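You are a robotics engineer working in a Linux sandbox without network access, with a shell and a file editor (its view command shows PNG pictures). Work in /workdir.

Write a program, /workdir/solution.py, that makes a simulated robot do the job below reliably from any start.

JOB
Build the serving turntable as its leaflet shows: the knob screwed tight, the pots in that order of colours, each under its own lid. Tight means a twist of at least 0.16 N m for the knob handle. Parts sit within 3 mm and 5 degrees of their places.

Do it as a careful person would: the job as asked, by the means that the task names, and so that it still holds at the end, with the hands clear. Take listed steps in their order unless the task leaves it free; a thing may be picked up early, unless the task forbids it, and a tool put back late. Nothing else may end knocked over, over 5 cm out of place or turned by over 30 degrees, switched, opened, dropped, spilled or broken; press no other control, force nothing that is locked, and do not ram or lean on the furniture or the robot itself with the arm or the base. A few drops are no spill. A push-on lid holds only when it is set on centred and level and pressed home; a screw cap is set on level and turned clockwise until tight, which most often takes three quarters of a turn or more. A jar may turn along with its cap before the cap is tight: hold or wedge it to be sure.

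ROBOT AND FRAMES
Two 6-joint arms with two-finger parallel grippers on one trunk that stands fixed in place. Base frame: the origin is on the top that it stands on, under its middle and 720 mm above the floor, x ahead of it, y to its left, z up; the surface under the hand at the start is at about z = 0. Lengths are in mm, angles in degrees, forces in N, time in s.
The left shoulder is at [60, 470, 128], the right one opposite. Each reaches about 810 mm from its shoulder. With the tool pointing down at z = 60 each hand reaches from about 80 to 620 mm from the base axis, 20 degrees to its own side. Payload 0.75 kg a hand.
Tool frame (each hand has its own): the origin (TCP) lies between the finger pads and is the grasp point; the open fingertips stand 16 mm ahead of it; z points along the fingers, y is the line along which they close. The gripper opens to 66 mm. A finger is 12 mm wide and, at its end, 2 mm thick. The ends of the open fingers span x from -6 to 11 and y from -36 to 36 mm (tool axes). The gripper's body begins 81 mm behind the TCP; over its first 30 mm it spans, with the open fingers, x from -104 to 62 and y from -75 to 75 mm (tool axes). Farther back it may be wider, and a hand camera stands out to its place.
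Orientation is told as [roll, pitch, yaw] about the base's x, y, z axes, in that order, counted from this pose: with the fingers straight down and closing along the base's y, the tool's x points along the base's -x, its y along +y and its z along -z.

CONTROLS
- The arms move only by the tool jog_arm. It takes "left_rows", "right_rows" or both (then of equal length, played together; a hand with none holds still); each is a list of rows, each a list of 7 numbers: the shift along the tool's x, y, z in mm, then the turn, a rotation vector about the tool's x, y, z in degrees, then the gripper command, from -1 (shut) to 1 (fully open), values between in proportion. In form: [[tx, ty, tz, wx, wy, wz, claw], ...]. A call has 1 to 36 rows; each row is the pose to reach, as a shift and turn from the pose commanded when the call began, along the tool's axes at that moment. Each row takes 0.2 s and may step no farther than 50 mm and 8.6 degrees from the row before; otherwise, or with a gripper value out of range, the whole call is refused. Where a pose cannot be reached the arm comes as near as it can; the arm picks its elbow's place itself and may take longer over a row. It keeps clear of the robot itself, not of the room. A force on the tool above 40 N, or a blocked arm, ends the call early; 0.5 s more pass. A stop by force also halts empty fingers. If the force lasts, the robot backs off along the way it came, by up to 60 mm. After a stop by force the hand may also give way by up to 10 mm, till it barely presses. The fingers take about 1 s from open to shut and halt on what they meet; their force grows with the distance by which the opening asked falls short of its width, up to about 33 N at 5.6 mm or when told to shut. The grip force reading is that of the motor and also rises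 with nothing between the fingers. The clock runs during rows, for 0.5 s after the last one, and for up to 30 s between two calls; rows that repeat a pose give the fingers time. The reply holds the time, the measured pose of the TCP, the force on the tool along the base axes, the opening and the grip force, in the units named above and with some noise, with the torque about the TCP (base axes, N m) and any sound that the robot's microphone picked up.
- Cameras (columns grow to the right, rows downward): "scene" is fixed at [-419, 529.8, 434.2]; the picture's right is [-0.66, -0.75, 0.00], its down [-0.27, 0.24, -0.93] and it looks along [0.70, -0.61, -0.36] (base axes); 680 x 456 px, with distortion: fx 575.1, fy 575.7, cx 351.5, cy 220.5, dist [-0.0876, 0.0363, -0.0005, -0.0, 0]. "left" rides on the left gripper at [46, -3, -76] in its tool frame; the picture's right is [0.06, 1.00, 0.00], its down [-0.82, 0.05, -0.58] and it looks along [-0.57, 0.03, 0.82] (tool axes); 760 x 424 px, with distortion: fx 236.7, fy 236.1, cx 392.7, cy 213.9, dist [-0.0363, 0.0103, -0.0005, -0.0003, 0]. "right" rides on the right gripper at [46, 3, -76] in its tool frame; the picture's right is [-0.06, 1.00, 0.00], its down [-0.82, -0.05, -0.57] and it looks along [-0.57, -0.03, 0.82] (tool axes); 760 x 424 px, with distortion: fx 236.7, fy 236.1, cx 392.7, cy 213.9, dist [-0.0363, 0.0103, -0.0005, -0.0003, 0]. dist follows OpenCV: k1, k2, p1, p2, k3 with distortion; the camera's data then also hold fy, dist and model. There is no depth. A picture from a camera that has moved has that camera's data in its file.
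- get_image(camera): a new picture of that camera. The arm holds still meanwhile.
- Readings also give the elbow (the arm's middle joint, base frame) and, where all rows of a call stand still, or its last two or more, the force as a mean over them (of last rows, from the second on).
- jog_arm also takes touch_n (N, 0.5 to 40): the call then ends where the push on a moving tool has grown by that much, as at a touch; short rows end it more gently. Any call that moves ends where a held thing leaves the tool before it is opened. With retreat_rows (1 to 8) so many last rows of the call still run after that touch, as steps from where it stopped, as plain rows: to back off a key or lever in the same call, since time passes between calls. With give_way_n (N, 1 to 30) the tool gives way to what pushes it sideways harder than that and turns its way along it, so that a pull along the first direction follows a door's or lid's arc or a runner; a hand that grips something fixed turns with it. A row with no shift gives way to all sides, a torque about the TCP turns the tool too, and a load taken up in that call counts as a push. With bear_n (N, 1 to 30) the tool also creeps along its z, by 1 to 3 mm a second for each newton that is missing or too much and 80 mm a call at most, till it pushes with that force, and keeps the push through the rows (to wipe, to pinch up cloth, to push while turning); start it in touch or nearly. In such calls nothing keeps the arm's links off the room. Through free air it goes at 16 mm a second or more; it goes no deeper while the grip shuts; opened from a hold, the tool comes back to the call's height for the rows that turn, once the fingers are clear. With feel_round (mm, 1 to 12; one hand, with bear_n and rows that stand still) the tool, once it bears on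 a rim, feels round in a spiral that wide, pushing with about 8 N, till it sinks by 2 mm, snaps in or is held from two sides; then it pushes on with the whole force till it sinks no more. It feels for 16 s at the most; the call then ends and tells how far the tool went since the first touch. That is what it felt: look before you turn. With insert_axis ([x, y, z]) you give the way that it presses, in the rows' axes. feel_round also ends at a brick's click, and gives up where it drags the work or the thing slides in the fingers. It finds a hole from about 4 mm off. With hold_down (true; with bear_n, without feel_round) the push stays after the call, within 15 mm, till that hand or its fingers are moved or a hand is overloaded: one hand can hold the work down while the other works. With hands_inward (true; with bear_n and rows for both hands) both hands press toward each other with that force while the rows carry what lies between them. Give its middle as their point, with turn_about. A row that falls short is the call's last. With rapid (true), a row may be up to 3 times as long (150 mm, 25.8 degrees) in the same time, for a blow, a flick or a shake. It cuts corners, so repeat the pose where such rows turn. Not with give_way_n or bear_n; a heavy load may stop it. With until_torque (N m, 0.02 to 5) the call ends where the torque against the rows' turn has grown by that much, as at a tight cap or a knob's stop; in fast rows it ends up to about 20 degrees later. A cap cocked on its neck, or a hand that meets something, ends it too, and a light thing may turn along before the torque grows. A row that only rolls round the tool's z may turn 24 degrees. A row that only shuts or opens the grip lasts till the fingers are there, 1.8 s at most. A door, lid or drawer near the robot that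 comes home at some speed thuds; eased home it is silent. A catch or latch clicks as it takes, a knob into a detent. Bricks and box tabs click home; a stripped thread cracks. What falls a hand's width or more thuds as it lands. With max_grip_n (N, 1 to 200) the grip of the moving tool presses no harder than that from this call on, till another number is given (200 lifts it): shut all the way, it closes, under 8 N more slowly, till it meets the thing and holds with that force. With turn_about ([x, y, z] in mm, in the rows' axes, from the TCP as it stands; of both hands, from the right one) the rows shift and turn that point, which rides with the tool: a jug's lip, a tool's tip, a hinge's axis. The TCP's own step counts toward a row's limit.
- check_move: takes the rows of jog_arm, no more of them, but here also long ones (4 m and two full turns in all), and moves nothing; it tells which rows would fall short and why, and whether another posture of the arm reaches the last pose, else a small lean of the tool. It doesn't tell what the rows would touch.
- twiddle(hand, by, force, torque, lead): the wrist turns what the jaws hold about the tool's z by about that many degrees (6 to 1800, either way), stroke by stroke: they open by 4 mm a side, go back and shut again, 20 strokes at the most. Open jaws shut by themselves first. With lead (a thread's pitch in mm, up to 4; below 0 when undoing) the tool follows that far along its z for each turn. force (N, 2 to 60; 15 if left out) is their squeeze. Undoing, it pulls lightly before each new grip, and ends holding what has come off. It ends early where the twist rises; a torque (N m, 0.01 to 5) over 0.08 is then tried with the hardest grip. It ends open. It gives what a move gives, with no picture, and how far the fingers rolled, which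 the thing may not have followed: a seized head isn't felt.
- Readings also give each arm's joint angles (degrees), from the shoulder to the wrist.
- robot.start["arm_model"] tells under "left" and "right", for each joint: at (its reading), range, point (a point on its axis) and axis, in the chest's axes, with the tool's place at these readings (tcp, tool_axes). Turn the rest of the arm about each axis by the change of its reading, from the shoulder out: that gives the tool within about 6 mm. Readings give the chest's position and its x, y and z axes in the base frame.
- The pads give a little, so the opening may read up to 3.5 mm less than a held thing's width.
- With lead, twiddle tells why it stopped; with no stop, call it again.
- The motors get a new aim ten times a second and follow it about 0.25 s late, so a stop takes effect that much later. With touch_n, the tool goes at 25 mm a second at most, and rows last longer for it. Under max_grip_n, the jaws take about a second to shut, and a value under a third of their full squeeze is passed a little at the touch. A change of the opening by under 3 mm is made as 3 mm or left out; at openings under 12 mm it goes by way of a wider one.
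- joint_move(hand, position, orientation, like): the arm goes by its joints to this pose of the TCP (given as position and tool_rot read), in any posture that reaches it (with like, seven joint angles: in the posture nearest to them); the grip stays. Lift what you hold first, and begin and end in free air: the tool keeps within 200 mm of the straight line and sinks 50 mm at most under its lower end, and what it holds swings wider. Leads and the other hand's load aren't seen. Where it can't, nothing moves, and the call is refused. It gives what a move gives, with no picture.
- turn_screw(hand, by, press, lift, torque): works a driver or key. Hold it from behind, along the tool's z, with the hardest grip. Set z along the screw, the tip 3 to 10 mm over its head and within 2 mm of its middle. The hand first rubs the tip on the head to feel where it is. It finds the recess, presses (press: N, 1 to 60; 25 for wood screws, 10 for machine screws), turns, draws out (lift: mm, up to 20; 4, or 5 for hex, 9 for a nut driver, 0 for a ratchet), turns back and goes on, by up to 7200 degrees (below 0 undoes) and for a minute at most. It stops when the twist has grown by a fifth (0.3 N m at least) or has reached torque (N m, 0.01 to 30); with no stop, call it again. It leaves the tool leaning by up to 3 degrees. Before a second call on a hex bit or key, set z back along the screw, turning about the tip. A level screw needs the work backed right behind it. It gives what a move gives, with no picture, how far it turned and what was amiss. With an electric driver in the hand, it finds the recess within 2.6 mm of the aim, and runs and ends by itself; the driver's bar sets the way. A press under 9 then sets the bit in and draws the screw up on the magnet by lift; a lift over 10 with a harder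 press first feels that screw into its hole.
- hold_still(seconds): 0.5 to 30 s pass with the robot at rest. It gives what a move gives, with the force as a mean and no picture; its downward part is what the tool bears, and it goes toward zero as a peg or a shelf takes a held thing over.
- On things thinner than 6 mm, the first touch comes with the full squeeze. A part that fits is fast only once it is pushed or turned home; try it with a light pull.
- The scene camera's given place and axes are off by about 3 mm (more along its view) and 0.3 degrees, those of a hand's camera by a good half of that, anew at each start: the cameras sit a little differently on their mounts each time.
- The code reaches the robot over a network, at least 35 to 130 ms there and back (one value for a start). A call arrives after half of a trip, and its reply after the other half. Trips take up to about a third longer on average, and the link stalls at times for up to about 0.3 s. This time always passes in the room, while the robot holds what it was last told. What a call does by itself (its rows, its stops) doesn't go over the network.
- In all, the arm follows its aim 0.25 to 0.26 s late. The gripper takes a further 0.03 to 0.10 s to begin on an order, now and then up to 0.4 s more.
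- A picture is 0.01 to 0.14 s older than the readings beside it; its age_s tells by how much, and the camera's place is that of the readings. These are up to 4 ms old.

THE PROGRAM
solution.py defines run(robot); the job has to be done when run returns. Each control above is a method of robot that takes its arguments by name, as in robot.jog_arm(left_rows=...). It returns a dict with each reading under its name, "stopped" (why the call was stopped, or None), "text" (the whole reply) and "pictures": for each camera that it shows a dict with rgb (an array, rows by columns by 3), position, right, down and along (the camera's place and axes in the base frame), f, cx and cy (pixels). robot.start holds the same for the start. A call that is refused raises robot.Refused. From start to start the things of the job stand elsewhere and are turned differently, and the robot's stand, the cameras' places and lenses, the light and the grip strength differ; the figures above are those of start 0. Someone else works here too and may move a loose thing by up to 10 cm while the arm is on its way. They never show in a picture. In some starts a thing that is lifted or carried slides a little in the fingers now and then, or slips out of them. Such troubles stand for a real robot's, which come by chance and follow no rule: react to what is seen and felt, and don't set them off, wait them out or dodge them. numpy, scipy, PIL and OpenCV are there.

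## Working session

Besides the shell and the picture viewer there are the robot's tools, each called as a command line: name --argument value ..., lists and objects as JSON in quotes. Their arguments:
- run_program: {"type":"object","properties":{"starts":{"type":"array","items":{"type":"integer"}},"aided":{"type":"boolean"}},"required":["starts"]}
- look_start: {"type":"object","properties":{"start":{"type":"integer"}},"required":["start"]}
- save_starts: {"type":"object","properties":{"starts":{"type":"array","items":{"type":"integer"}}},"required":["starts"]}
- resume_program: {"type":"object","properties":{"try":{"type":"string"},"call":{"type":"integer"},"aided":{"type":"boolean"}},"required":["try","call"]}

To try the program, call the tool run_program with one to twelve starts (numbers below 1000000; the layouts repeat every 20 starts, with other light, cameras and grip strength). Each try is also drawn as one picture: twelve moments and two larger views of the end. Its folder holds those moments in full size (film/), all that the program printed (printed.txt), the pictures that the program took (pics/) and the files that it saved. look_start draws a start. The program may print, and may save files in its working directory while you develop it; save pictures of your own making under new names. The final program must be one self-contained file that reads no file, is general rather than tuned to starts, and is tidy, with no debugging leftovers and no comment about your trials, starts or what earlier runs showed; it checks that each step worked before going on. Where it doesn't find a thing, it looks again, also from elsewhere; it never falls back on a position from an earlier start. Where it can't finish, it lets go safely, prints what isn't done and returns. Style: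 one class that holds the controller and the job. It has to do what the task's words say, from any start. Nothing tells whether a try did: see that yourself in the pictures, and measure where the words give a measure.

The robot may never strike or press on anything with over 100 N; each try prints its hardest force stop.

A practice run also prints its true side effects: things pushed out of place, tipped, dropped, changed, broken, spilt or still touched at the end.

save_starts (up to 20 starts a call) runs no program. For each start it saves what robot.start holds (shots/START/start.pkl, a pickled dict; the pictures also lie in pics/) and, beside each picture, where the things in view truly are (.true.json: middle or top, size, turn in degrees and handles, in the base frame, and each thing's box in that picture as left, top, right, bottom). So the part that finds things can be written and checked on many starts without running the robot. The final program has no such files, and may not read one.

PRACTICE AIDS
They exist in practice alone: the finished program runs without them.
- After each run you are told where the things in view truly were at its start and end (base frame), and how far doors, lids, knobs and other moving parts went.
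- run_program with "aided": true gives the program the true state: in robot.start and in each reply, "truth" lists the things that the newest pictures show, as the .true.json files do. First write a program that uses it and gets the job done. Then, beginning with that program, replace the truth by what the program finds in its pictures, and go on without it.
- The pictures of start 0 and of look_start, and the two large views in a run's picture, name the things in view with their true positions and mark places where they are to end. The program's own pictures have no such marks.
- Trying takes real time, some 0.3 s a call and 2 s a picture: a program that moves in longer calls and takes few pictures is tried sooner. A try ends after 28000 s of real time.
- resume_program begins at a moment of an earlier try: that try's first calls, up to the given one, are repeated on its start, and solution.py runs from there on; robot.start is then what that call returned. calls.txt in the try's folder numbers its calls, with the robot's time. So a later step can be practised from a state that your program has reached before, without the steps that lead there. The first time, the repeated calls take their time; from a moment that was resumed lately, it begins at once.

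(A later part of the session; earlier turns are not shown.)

View /workdir/runs/057_start3004/film.png

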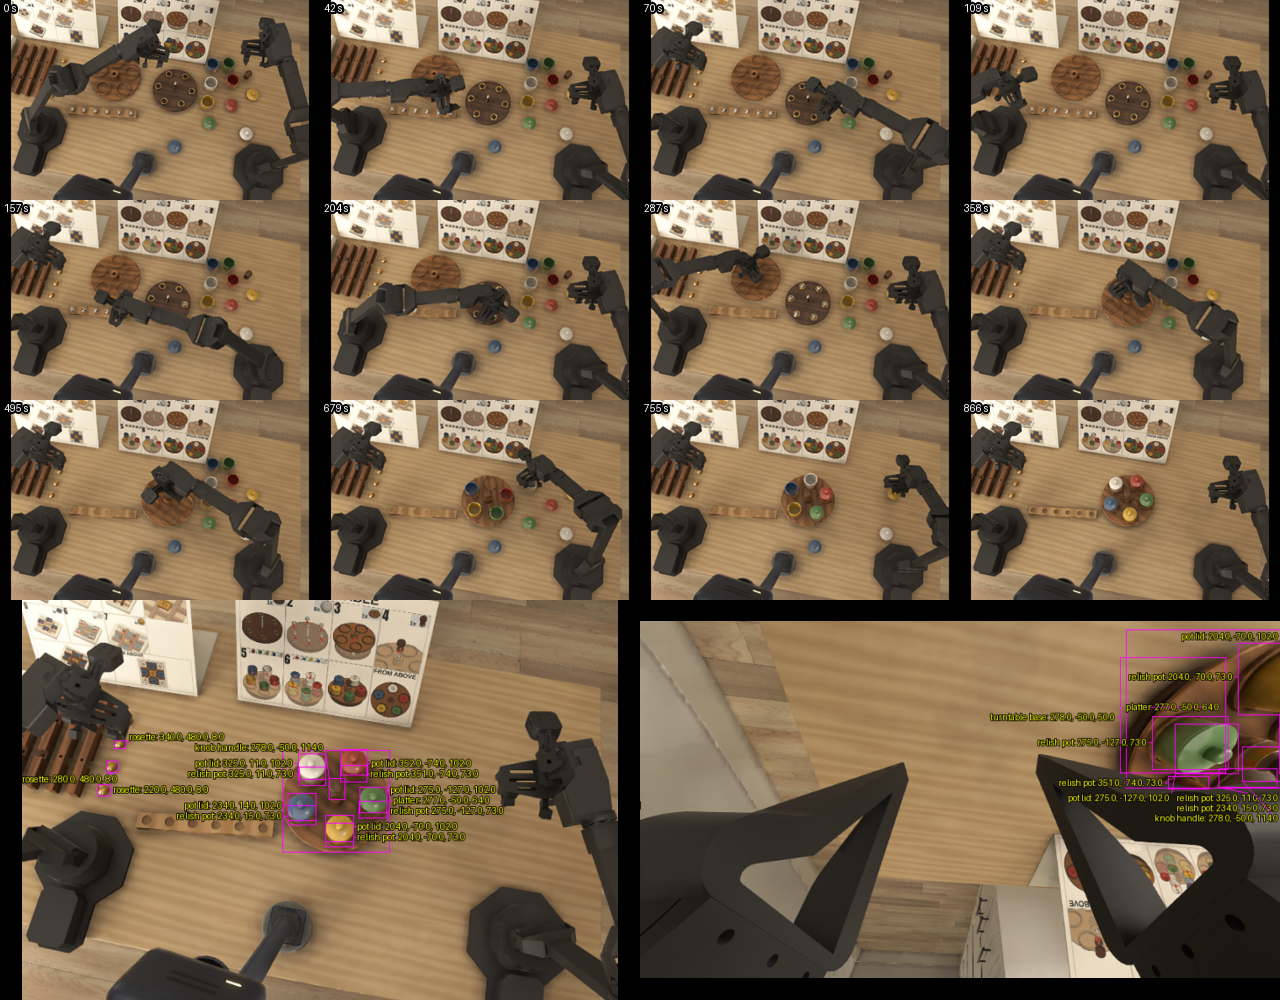

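run_program --starts '[3010,3011,3012,3013,3014,3015,3016,3017,3018,3019]'

```text
start 3010: the program ran to its end; ended at 836 s after 550 calls; force stops 0; side effects: none; picture: runs/058_start3010/film.png
truly, at the start (base frame, mm): turntable base middle [345.0, -5.0, 50.0], turned -78.0 degrees; steel ball middle [94.0, 288.0, 21.0], turned -80.0 degrees; steel ball middle [103.0, 237.0, 21.0], turned -80.0 degrees; steel ball middle [112.0, 186.0, 21.0], turned -80.0 degrees; steel ball middle [121.0, 135.0, 21.0], turned -80.0 degrees; steel ball middle [131.0, 83.0, 21.0], turned -80.0 degrees; steel ball middle [140.0, 32.0, 21.0], turned -80.0 degrees; platter middle [333.0, 284.0, 22.0], turned -79.0 degrees; relish pot middle [390.0, -170.0, 21.0], turned -91.0 degrees; relish pot middle [528.0, -149.0, 21.0], turned -100.0 degrees; pot lid middle [235.0, -183.0, 16.0], turned -96.0 degrees; relish pot middle [315.0, -170.0, 21.0], turned -95.0 degrees; pot lid middle [363.0, -376.0, 16.0], turned -71.0 degrees; relish pot middle [509.0, -267.0, 21.0], turned -92.0 degrees; pot lid middle [95.0, -178.0, 16.0], turned -101.0 degrees; relish pot middle [409.0, -267.0, 21.0], turned -117.0 degrees
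truly, at the end (base frame, mm): turntable base middle [331.0, -21.0, 50.0], turned -118.0 degrees; platter middle [329.0, -21.0, 64.0], turned -148.0 degrees; relish pot middle [405.0, -3.0, 73.0], turned 7.0 degrees; pot lid middle [406.0, -2.0, 102.0], turned 76.0 degrees; relish pot middle [336.0, 55.0, 73.0], turned 8.0 degrees; pot lid middle [336.0, 55.0, 102.0], turned 29.0 degrees; relish pot middle [260.0, 8.0, 73.0], turned -147.0 degrees; pot lid middle [260.0, 9.0, 102.0], turned -22.0 degrees; relish pot middle [281.0, -80.0, 73.0], turned -58.0 degrees; pot lid middle [280.0, -79.0, 102.0], turned -100.0 degrees; relish pot middle [372.0, -85.0, 73.0], turned -66.0 degrees; pot lid middle [372.0, -85.0, 102.0], turned 68.0 degrees; knob handle middle [331.0, -21.0, 114.0], turned 15.0 degrees; rosette middle [280.0, 530.0, 8.0], turned -90.0 degrees; rosette middle [220.0, 530.0, 8.0], turned -90.0 degrees; rosette middle [340.0, 530.0, 8.0], turned -90.0 degrees
Setback: the green lid has slipped out
The turntable is built.

start 3011: the program ran to its end; ended at 776 s after 512 calls; force stops 0; side effects: none; picture: runs/058_start3011/film.png
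truly, at the start (base frame, mm): turntable base middle [369.0, -4.0, 50.0], turned -90.0 degrees; steel ball middle [159.0, 305.0, 21.0], turned -81.0 degrees; steel ball middle [167.0, 254.0, 21.0], turned -81.0 degrees; steel ball middle [175.0, 202.0, 21.0], turned -81.0 degrees; steel ball middle [183.0, 151.0, 21.0], turned -81.0 degrees; steel ball middle [191.0, 100.0, 21.0], turned -81.0 degrees; steel ball middle [199.0, 48.0, 21.0], turned -81.0 degrees; platter middle [352.0, 270.0, 22.0], turned -89.0 degrees; relish pot middle [399.0, -178.0, 21.0], turned -74.0 degrees; pot lid middle [146.0, -352.0, 16.0], turned -54.0 degrees; relish pot middle [540.0, -176.0, 21.0], turned -91.0 degrees; pot lid middle [152.0, -122.0, 16.0], turned -125.0 degrees; relish pot middle [298.0, -179.0, 21.0], turned -76.0 degrees; pot lid middle [239.0, -373.0, 16.0], turned -59.0 degrees; relish pot middle [510.0, -278.0, 21.0], turned -105.0 degrees; pot lid middle [186.0, -255.0, 16.0], turned -85.0 degrees
truly, at the end (base frame, mm): turntable base middle [347.0, -30.0, 50.0], turned -88.0 degrees; platter middle [347.0, -30.0, 64.0], turned -145.0 degrees; relish pot middle [422.0, -7.0, 73.0], turned -11.0 degrees; pot lid middle [422.0, -7.0, 102.0], turned 84.0 degrees; relish pot middle [350.0, 48.0, 73.0], turned 101.0 degrees; pot lid middle [350.0, 48.0, 102.0], turned -17.0 degrees; relish pot middle [275.0, -5.0, 73.0], turned -108.0 degrees; pot lid middle [276.0, -5.0, 102.0], turned -23.0 degrees; relish pot middle [301.0, -91.0, 73.0], turned -112.0 degrees; pot lid middle [302.0, -91.0, 102.0], turned -87.0 degrees; relish pot middle [393.0, -91.0, 73.0], turned -2.0 degrees; pot lid middle [394.0, -92.0, 102.0], turned 71.0 degrees; knob handle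 middle [347.0, -30.0, 114.0], turned -176.0 degrees; rosette middle [220.0, 530.0, 8.0], turned -90.0 degrees; ceiling beam middle [320.0, 591.0, 15.0], turned 0.0 degrees; ball block middle [179.0, 177.0, 8.0], turned -81.0 degrees
The turntable is built.

start 3012: the program ran to its end; ended at 760 s after 521 calls; force stops 0; side effects: none; picture: runs/058_start3012/film.png
truly, at the start (base frame, mm): turntable base middle [350.0, -75.0, 50.0], turned -89.0 degrees; steel ball middle [169.0, 351.0, 21.0], turned -86.0 degrees; steel ball middle [172.0, 299.0, 21.0], turned -86.0 degrees; steel ball middle [176.0, 248.0, 21.0], turned -86.0 degrees; steel ball middle [180.0, 196.0, 21.0], turned -86.0 degrees; steel ball middle [183.0, 144.0, 21.0], turned -86.0 degrees; steel ball middle [187.0, 92.0, 21.0], turned -86.0 degrees; platter middle [341.0, 161.0, 22.0], turned -90.0 degrees; relish pot middle [414.0, -259.0, 21.0], turned -94.0 degrees; pot lid middle [211.0, -459.0, 16.0], turned -124.0 degrees; relish pot middle [519.0, -265.0, 21.0], turned -97.0 degrees; pot lid middle [169.0, -274.0, 16.0], turned -79.0 degrees; relish pot middle [324.0, -268.0, 21.0], turned -71.0 degrees; pot lid middle [299.0, -478.0, 16.0], turned -86.0 degrees; relish pot middle [552.0, -357.0, 21.0], turned -91.0 degrees; pot lid middle [210.0, -371.0, 16.0], turned -94.0 degrees
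truly, at the end (base frame, mm): turntable base middle [274.0, -75.0, 50.0], turned -90.0 degrees; platter middle [273.0, -76.0, 64.0], turned -112.0 degrees; relish pot middle [323.0, -16.0, 73.0], turned -34.0 degrees; pot lid middle [324.0, -17.0, 102.0], turned -69.0 degrees; relish pot middle [233.0, -9.0, 73.0], turned -122.0 degrees; pot lid middle [233.0, -9.0, 102.0], turned -71.0 degrees; relish pot middle [199.0, -94.0, 73.0], turned -48.0 degrees; pot lid middle [199.0, -94.0, 102.0], turned -15.0 degrees; relish pot middle [269.0, -151.0, 73.0], turned -48.0 degrees; pot lid middle [269.0, -150.0, 102.0], turned -71.0 degrees; relish pot middle [345.0, -104.0, 73.0], turned -57.0 degrees; pot lid middle [345.0, -104.0, 102.0], turned -70.0 degrees; knob handle middle [274.0, -75.0, 114.0], turned -126.0 degrees; rosette middle [340.0, 430.0, 8.0], turned -90.0 degrees; ceiling beam middle [320.0, 491.0, 15.0], turned 0.0 degrees; rosette middle [400.0, 430.0, 8.0], turned -90.0 degrees
The turntable is built.

start 3013: the program ran to its end; ended at 768 s after 538 calls; force stops 0; side effects: none; picture: runs/058_start3013/film.png
truly, at the start (base frame, mm): turntable base middle [327.0, -3.0, 50.0], turned -86.0 degrees; steel ball middle [135.0, 358.0, 21.0], turned -92.0 degrees; steel ball middle [133.0, 306.0, 21.0], turned -92.0 degrees; steel ball middle [132.0, 254.0, 21.0], turned -92.0 degrees; steel ball middle [130.0, 202.0, 21.0], turned -92.0 degrees; steel ball middle [128.0, 150.0, 21.0], turned -92.0 degrees; steel ball middle [126.0, 98.0, 21.0], turned -92.0 degrees; platter middle [351.0, 310.0, 22.0], turned -85.0 degrees; relish pot middle [409.0, -170.0, 21.0], turned -64.0 degrees; pot lid middle [132.0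, -260.0, 16.0], turned -121.0 degrees; relish pot middle [499.0, -183.0, 21.0], turned -95.0 degrees; pot lid middle [109.0, -70.0, 16.0], turned -52.0 degrees; relish pot middle [315.0, -172.0, 21.0], turned -89.0 degrees; pot lid middle [222.0, -373.0, 16.0], turned -124.0 degrees; relish pot middle [533.0, -284.0, 21.0], turned -88.0 degrees; pot lid middle [229.0, -253.0, 16.0], turned -67.0 degrees
truly, at the end (base frame, mm): turntable base middle [318.0, -19.0, 50.0], turned -106.0 degrees; platter middle [317.0, -20.0, 64.0], turned -144.0 degrees; relish pot middle [391.0, 5.0, 73.0], turned 44.0 degrees; pot lid middle [391.0, 6.0, 102.0], turned -4.0 degrees; relish pot middle [319.0, 59.0, 73.0], turned 42.0 degrees; pot lid middle [320.0, 59.0, 102.0], turned 46.0 degrees; relish pot middle [246.0, 5.0, 73.0], turned -146.0 degrees; pot lid middle [246.0, 6.0, 102.0], turned -84.0 degrees; relish pot middle [272.0, -81.0, 73.0], turned -55.0 degrees; pot lid middle [272.0, -80.0, 102.0], turned -58.0 degrees; relish pot middle [363.0, -80.0, 73.0], turned -12.0 degrees; pot lid middle [364.0, -80.0, 102.0], turned 67.0 degrees; knob handle middle [318.0, -19.0, 114.0], turned -139.0 degrees; rosette middle [280.0, 530.0, 8.0], turned -90.0 degrees; rosette middle [220.0, 530.0, 8.0], turned -90.0 degrees; rosette middle [340.0, 530.0, 8.0], turned -90.0 degrees
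The turntable is built.

start 3014: the program ran to its end; ended at 806 s after 559 calls; force stops 0; side effects: none; picture: runs/058_start3014/film.png
truly, at the start (base frame, mm): turntable base middle [350.0, 2.0, 50.0], turned -90.0 degrees; steel ball middle [204.0, 292.0, 21.0], turned -113.0 degrees; steel ball middle [184.0, 244.0, 21.0], turned -113.0 degrees; steel ball middle [164.0, 196.0, 21.0], turned -113.0 degrees; steel ball middle [143.0, 148.0, 21.0], turned -113.0 degrees; steel ball middle [123.0, 100.0, 21.0], turned -113.0 degrees; steel ball middle [103.0, 52.0, 21.0], turned -113.0 degrees; platter middle [370.0, 259.0, 22.0], turned -90.0 degrees; relish pot middle [383.0, -174.0, 21.0], turned -91.0 degrees; relish pot middle [488.0, -182.0, 21.0], turned -85.0 degrees; pot lid middle [143.0, -77.0, 16.0], turned -66.0 degrees; relish pot middle [298.0, -166.0, 21.0], turned -87.0 degrees; pot lid middle [247.0, -380.0, 16.0], turned -101.0 degrees; relish pot middle [523.0, -275.0, 21.0], turned -63.0 degrees; pot lid middle [207.0, -192.0, 16.0], turned -87.0 degrees; relish pot middle [391.0, -277.0, 21.0], turned -109.0 degrees
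truly, at the end (base frame, mm): turntable base middle [331.0, -17.0, 50.0], turned -91.0 degrees; platter middle [331.0, -17.0, 64.0], turned -145.0 degrees; relish pot middle [404.0, 7.0, 73.0], turned -18.0 degrees; pot lid middle [404.0, 6.0, 102.0], turned 10.0 degrees; relish pot middle [333.0, 61.0, 73.0], turned 136.0 degrees; pot lid middle [334.0, 62.0, 102.0], turned 41.0 degrees; relish pot middle [259.0, 8.0, 73.0], turned -130.0 degrees; pot lid middle [258.0, 8.0, 102.0], turned -60.0 degrees; relish pot middle [285.0, -77.0, 73.0], turned -69.0 degrees; pot lid middle [285.0, -78.0, 102.0], turned -90.0 degrees; relish pot middle [376.0, -78.0, 73.0], turned -19.0 degrees; pot lid middle [377.0, -78.0, 102.0], turned 57.0 degrees; knob handle middle [331.0, -17.0, 114.0], turned -45.0 degrees; rosette middle [280.0, 530.0, 8.0], turned -90.0 degrees; rosette middle [220.0, 530.0, 8.0], turned -90.0 degrees; rosette middle [340.0, 530.0, 8.0], turned -90.0 degrees
Setback: the knob has slipped out
The turntable is built.

start 3015: the program ran to its end; ended at 885 s after 602 calls; force stops 0; side effects: none; picture: runs/058_start3015/film.png
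truly, at the start (base frame, mm): turntable base middle [322.0, 6.0, 50.0], turned -95.0 degrees; steel ball middle [22.0, 326.0, 21.0], turned -62.0 degrees; steel ball middle [46.0, 280.0, 21.0], turned -62.0 degrees; steel ball middle [71.0, 235.0, 21.0], turned -62.0 degrees; steel ball middle [96.0, 189.0, 21.0], turned -62.0 degrees; steel ball middle [120.0, 143.0, 21.0], turned -62.0 degrees; steel ball middle [145.0, 97.0, 21.0], turned -62.0 degrees; platter middle [338.0, 277.0, 22.0], turned -78.0 degrees; relish pot middle [397.0, -153.0, 21.0], turned -87.0 degrees; pot lid middle [198.0, -389.0, 16.0], turned -92.0 degrees; relish pot middle [488.0, -187.0, 21.0], turned -94.0 degrees; pot lid middle [133.0, -150.0, 16.0], turned -95.0 degrees; relish pot middle [295.0, -182.0, 21.0], turned -94.0 degrees; pot lid middle [297.0, -378.0, 16.0], turned -126.0 degrees; relish pot middle [499.0, -291.0, 21.0], turned -64.0 degrees; pot lid middle [168.0, -246.0, 16.0], turned -89.0 degrees
truly, at the end (base frame, mm): turntable base middle [319.0, -5.0, 50.0], turned -171.0 degrees; platter middle [318.0, -4.0, 64.0], turned 148.0 degrees; relish pot middle [390.0, 24.0, 73.0], turned -18.0 degrees; pot lid middle [389.0, 25.0, 102.0], turned 76.0 degrees; relish pot middle [314.0, 72.0, 73.0], turned 145.0 degrees; pot lid middle [314.0, 73.0, 102.0], turned 20.0 degrees; relish pot middle [244.0, 14.0, 73.0], turned -120.0 degrees; pot lid middle [244.0, 14.0, 102.0], turned -79.0 degrees; relish pot middle [278.0, -68.0, 73.0], turned -62.0 degrees; pot lid middle [277.0, -67.0, 102.0], turned -93.0 degrees; relish pot middle [369.0, -62.0, 73.0], turned 9.0 degrees; pot lid middle [369.0, -62.0, 102.0], turned 76.0 degrees; knob handle middle [319.0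, -5.0, 114.0], turned 126.0 degrees; rosette middle [280.0, 530.0, 8.0], turned -90.0 degrees; rosette middle [220.0, 530.0, 8.0], turned -90.0 degrees; rosette middle [340.0, 530.0, 8.0], turned -90.0 degrees
The turntable is built.

start 3016: the program ran to its end; ended at 833 s after 575 calls; force stops 0; side effects: none; picture: runs/058_start3016/film.png
truly, at the start (base frame, mm): turntable base middle [361.0, 9.0, 50.0], turned -94.0 degrees; steel ball middle [141.0, 321.0, 21.0], turned -105.0 degrees; steel ball middle [127.0, 270.0, 21.0], turned -105.0 degrees; steel ball middle [113.0, 220.0, 21.0], turned -105.0 degrees; steel ball middle [99.0, 170.0, 21.0], turned -105.0 degrees; steel ball middle [86.0, 120.0, 21.0], turned -105.0 degrees; steel ball middle [72.0, 70.0, 21.0], turned -105.0 degrees; platter middle [324.0, 273.0, 22.0], turned -74.0 degrees; relish pot middle [395.0, -163.0, 21.0], turned -81.0 degrees; relish pot middle [507.0, -166.0, 21.0], turned -94.0 degrees; relish pot middle [297.0, -148.0, 21.0], turned -84.0 degrees; pot lid middle [213.0, -367.0, 16.0], turned -100.0 degrees; relish pot middle [514.0, -300.0, 21.0], turned -63.0 degrees; pot lid middle [170.0, -168.0, 16.0], turned -111.0 degrees; relish pot middle [430.0, -257.0, 21.0], turned -83.0 degrees; pot lid middle [248.0, -278.0, 16.0], turned -92.0 degrees
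truly, at the end (base frame, mm): turntable base middle [325.0, -13.0, 50.0], turned -110.0 degrees; platter middle [324.0, -13.0, 64.0], turned -145.0 degrees; relish pot middle [399.0, 11.0, 73.0], turned -94.0 degrees; pot lid middle [399.0, 11.0, 102.0], turned 29.0 degrees; relish pot middle [327.0, 64.0, 73.0], turned 38.0 degrees; pot lid middle [327.0, 64.0, 102.0], turned 64.0 degrees; relish pot middle [253.0, 12.0, 73.0], turned -145.0 degrees; pot lid middle [253.0, 12.0, 102.0], turned -66.0 degrees; relish pot middle [279.0, -74.0, 73.0], turned -59.0 degrees; pot lid middle [279.0, -74.0, 102.0], turned -121.0 degrees; relish pot middle [370.0, -74.0, 73.0], turned 38.0 degrees; pot lid middle [370.0, -73.0, 102.0], turned 68.0 degrees; knob handle middle [325.0, -13.0, 114.0], turned 174.0 degrees; rosette middle [280.0, 530.0, 8.0], turned -90.0 degrees; rosette middle [220.0, 530.0, 8.0], turned -90.0 degrees; rosette middle [340.0, 530.0, 8.0], turned -90.0 degrees
Setback: the red pot has slipped out
The turntable is built.

start 3017: the program ran to its end; ended at 757 s after 535 calls; force stops 0; side effects: none; picture: runs/058_start3017/film.png
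truly, at the start (base frame, mm): turntable base middle [285.0, -87.0, 50.0], turned -92.0 degrees; steel ball middle [166.0, 318.0, 21.0], turned -81.0 degrees; steel ball middle [175.0, 267.0, 21.0], turned -81.0 degrees; steel ball middle [183.0, 215.0, 21.0], turned -81.0 degrees; steel ball middle [191.0, 164.0, 21.0], turned -81.0 degrees; steel ball middle [200.0, 113.0, 21.0], turned -81.0 degrees; steel ball middle [208.0, 62.0, 21.0], turned -81.0 degrees; platter middle [366.0, 191.0, 22.0], turned -89.0 degrees; relish pot middle [400.0, -254.0, 21.0], turned -58.0 degrees; pot lid middle [214.0, -485.0, 16.0], turned -82.0 degrees; relish pot middle [487.0, -285.0, 21.0], turned -92.0 degrees; pot lid middle [170.0, -265.0, 16.0], turned -109.0 degrees; relish pot middle [313.0, -264.0, 21.0], turned -95.0 degrees; pot lid middle [342.0, -495.0, 16.0], turned -93.0 degrees; relish pot middle [568.0, -350.0, 21.0], turned -90.0 degrees; pot lid middle [217.0, -358.0, 16.0], turned -107.0 degrees
truly, at the end (base frame, mm): turntable base middle [285.0, -87.0, 50.0], turned -92.0 degrees; platter middle [285.0, -88.0, 64.0], turned -115.0 degrees; relish pot middle [337.0, -31.0, 73.0], turned -4.0 degrees; pot lid middle [337.0, -32.0, 102.0], turned -21.0 degrees; relish pot middle [248.0, -19.0, 73.0], turned -17.0 degrees; pot lid middle [248.0, -20.0, 102.0], turned -104.0 degrees; relish pot middle [210.0, -101.0, 73.0], turned -109.0 degrees; pot lid middle [210.0, -101.0, 102.0], turned -17.0 degrees; relish pot middle [276.0, -164.0, 73.0], turned -50.0 degrees; pot lid middle [275.0, -164.0, 102.0], turned -89.0 degrees; relish pot middle [355.0, -120.0, 73.0], turned -76.0 degrees; pot lid middle [355.0, -121.0, 102.0], turned -72.0 degrees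; knob handle middle [285.0, -87.0, 114.0], turned -113.0 degrees; ball block middle [187.0, 190.0, 8.0], turned -81.0 degrees; ceiling leaflet middle [589.0, 490.0, 133.0], turned -90.0 degrees
The turntable is built.

start 3018: the program ran to its end; ended at 727 s after 502 calls; force stops 0; side effects: none; picture: runs/058_start3018/film.png
truly, at the start (base frame, mm): turntable base middle [340.0, -5.0, 50.0], turned -86.0 degrees; steel ball middle [195.0, 325.0, 21.0], turned -89.0 degrees; steel ball middle [196.0, 273.0, 21.0], turned -89.0 degrees; steel ball middle [197.0, 221.0, 21.0], turned -89.0 degrees; steel ball middle [198.0, 169.0, 21.0], turned -89.0 degrees; steel ball middle [199.0, 117.0, 21.0], turned -89.0 degrees; steel ball middle [199.0, 65.0, 21.0], turned -89.0 degrees; platter middle [360.0, 259.0, 22.0], turned -86.0 degrees; relish pot middle [405.0, -162.0, 21.0], turned -72.0 degrees; pot lid middle [125.0, -256.0, 16.0], turned -99.0 degrees; relish pot middle [526.0, -174.0, 21.0], turned -80.0 degrees; relish pot middle [302.0, -159.0, 21.0], turned -97.0 degrees; pot lid middle [323.0, -394.0, 16.0], turned -104.0 degrees; relish pot middle [484.0, -274.0, 21.0], turned -97.0 degrees; pot lid middle [219.0, -263.0, 16.0], turned -108.0 degrees; relish pot middle [391.0, -273.0, 21.0], turned -70.0 degrees
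truly, at the end (base frame, mm): turntable base middle [336.0, -10.0, 50.0], turned -89.0 degrees; platter middle [337.0, -11.0, 64.0], turned -66.0 degrees; relish pot middle [329.0, 67.0, 73.0], turned 78.0 degrees; pot lid middle [329.0, 68.0, 102.0], turned 104.0 degrees; relish pot middle [262.0, 7.0, 73.0], turned 125.0 degrees; pot lid middle [261.0, 7.0, 102.0], turned 133.0 degrees; relish pot middle [298.0, -77.0, 73.0], turned -55.0 degrees; pot lid middle [298.0, -77.0, 102.0], turned -61.0 degrees; relish pot middle [387.0, -67.0, 73.0], turned -22.0 degrees; relish pot middle [406.0, 21.0, 73.0], turned 99.0 degrees; pot lid middle [405.0, 21.0, 102.0], turned 158.0 degrees; knob handle middle [336.0, -10.0, 114.0], turned 13.0 degrees; ball block middle [198.0, 195.0, 8.0], turned -89.0 degrees; ceiling leaflet middle [589.0, 590.0, 133.0], turned -90.0 degrees
The turntable is built.

start 3019: the program ran to its end; ended at 875 s after 597 calls; force stops 0; side effects: none; picture: runs/058_start3019/film.png
truly, at the start (base frame, mm): turntable base middle [367.0, 16.0, 50.0], turned -97.0 degrees; steel ball middle [211.0, 292.0, 21.0], turned -106.0 degrees; steel ball middle [197.0, 242.0, 21.0], turned -106.0 degrees; steel ball middle [183.0, 192.0, 21.0], turned -106.0 degrees; steel ball middle [169.0, 142.0, 21.0], turned -106.0 degrees; steel ball middle [155.0, 92.0, 21.0], turned -106.0 degrees; steel ball middle [141.0, 42.0, 21.0], turned -106.0 degrees; platter middle [370.0, 259.0, 22.0], turned -90.0 degrees; relish pot middle [418.0, -165.0, 21.0], turned -88.0 degrees; pot lid middle [172.0, -358.0, 16.0], turned -122.0 degrees; relish pot middle [490.0, -170.0, 21.0], turned -90.0 degrees; pot lid middle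 [232.0, -155.0, 16.0], turned -72.0 degrees; relish pot middle [342.0, -148.0, 21.0], turned -89.0 degrees; pot lid middle [265.0, -350.0, 16.0], turned -110.0 degrees; relish pot middle [533.0, -270.0, 21.0], turned -71.0 degrees; pot lid middle [118.0, -145.0, 16.0], turned -120.0 degrees
truly, at the end (base frame, mm): turntable base middle [300.0, 0.0, 50.0], turned -138.0 degrees; platter middle [299.0, 0.0, 64.0], turned -138.0 degrees; relish pot middle [369.0, 33.0, 73.0], turned 70.0 degrees; pot lid middle [369.0, 32.0, 102.0], turned 30.0 degrees; relish pot middle [292.0, 78.0, 73.0], turned 149.0 degrees; pot lid middle [292.0, 79.0, 102.0], turned 56.0 degrees; relish pot middle [224.0, 18.0, 73.0], turned -89.0 degrees; pot lid middle [223.0, 19.0, 102.0], turned -71.0 degrees; relish pot middle [260.0, -65.0, 73.0], turned -22.0 degrees; pot lid middle [259.0, -64.0, 102.0], turned -137.0 degrees; relish pot middle [351.0, -56.0, 73.0], turned -51.0 degrees; pot lid middle [352.0, -55.0, 102.0], turned 94.0 degrees; knob handle middle [300.0, 0.0, 114.0], turned 161.0 degrees; rosette middle [280.0, 530.0, 8.0], turned -90.0 degrees; rosette middle [220.0, 530.0, 8.0], turned -90.0 degrees; ceiling beam middle [320.0, 591.0, 15.0], turned 0.0 degrees
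Setback: the blue pot is not where it was
The turntable is built.
```

View /workdir/runs/058_start3018/film.png

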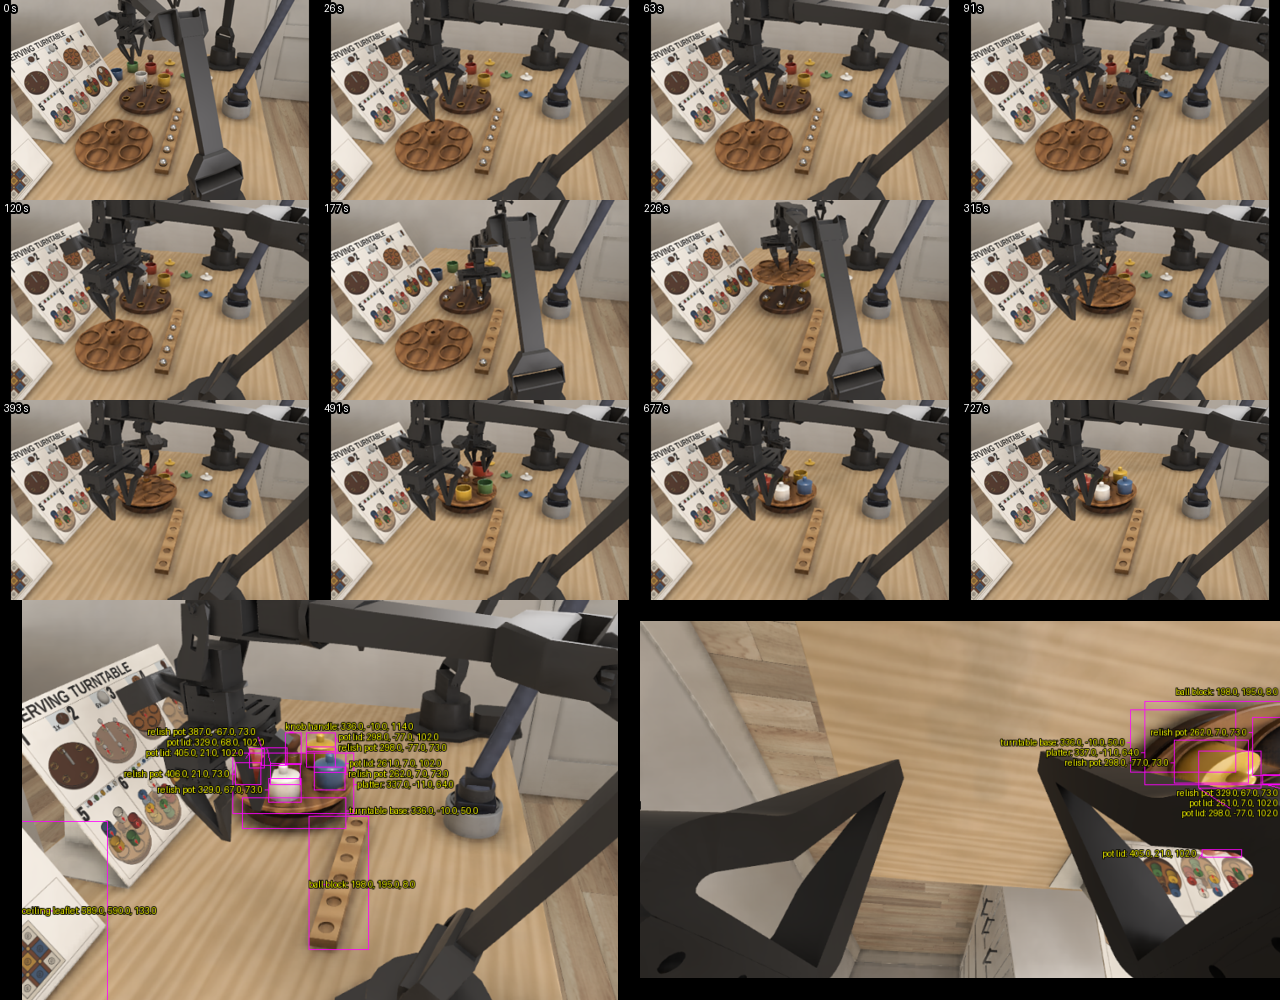

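```bash
cd /workdir; python - <<'E'
import glob,cv2,numpy as np,os
fs=sorted(glob.glob('runs/058_start3018/pics/*_right.png'),key=lambda f:int(os.path.basename(f).split('_')[0]))[-4:]
print(fs)
ims=[cv2.imread(f)[::-1,::-1] for f in fs]
cv2.imwrite('view/b.jpg',np.vstack([np.hstack(ims[:2]),np.hstack(ims[2:])]))
E
md5sum solution.py; grep -c "import lab\|sys.path" solution.py
```

```text
['runs/058_start3018/pics/536_right.png', 'runs/058_start3018/pics/544_right.png', 'runs/058_start3018/pics/545_right.png', 'runs/058_start3018/pics/548_right.png']
914aa2e1edcbdcb750385ab65c82a7b1  solution.py
0
```

View /workdir/view/b.jpg

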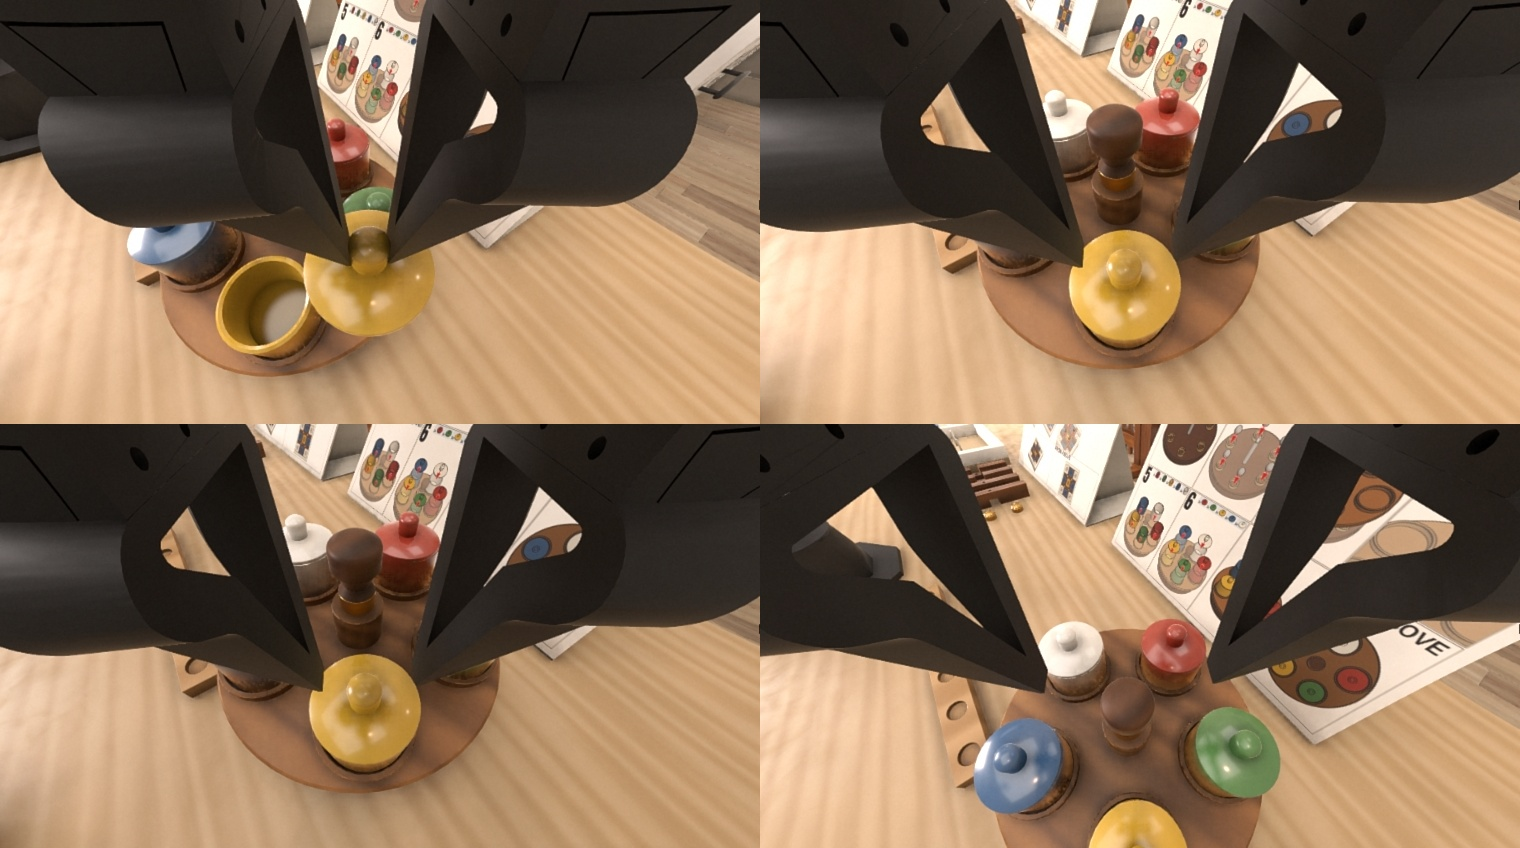

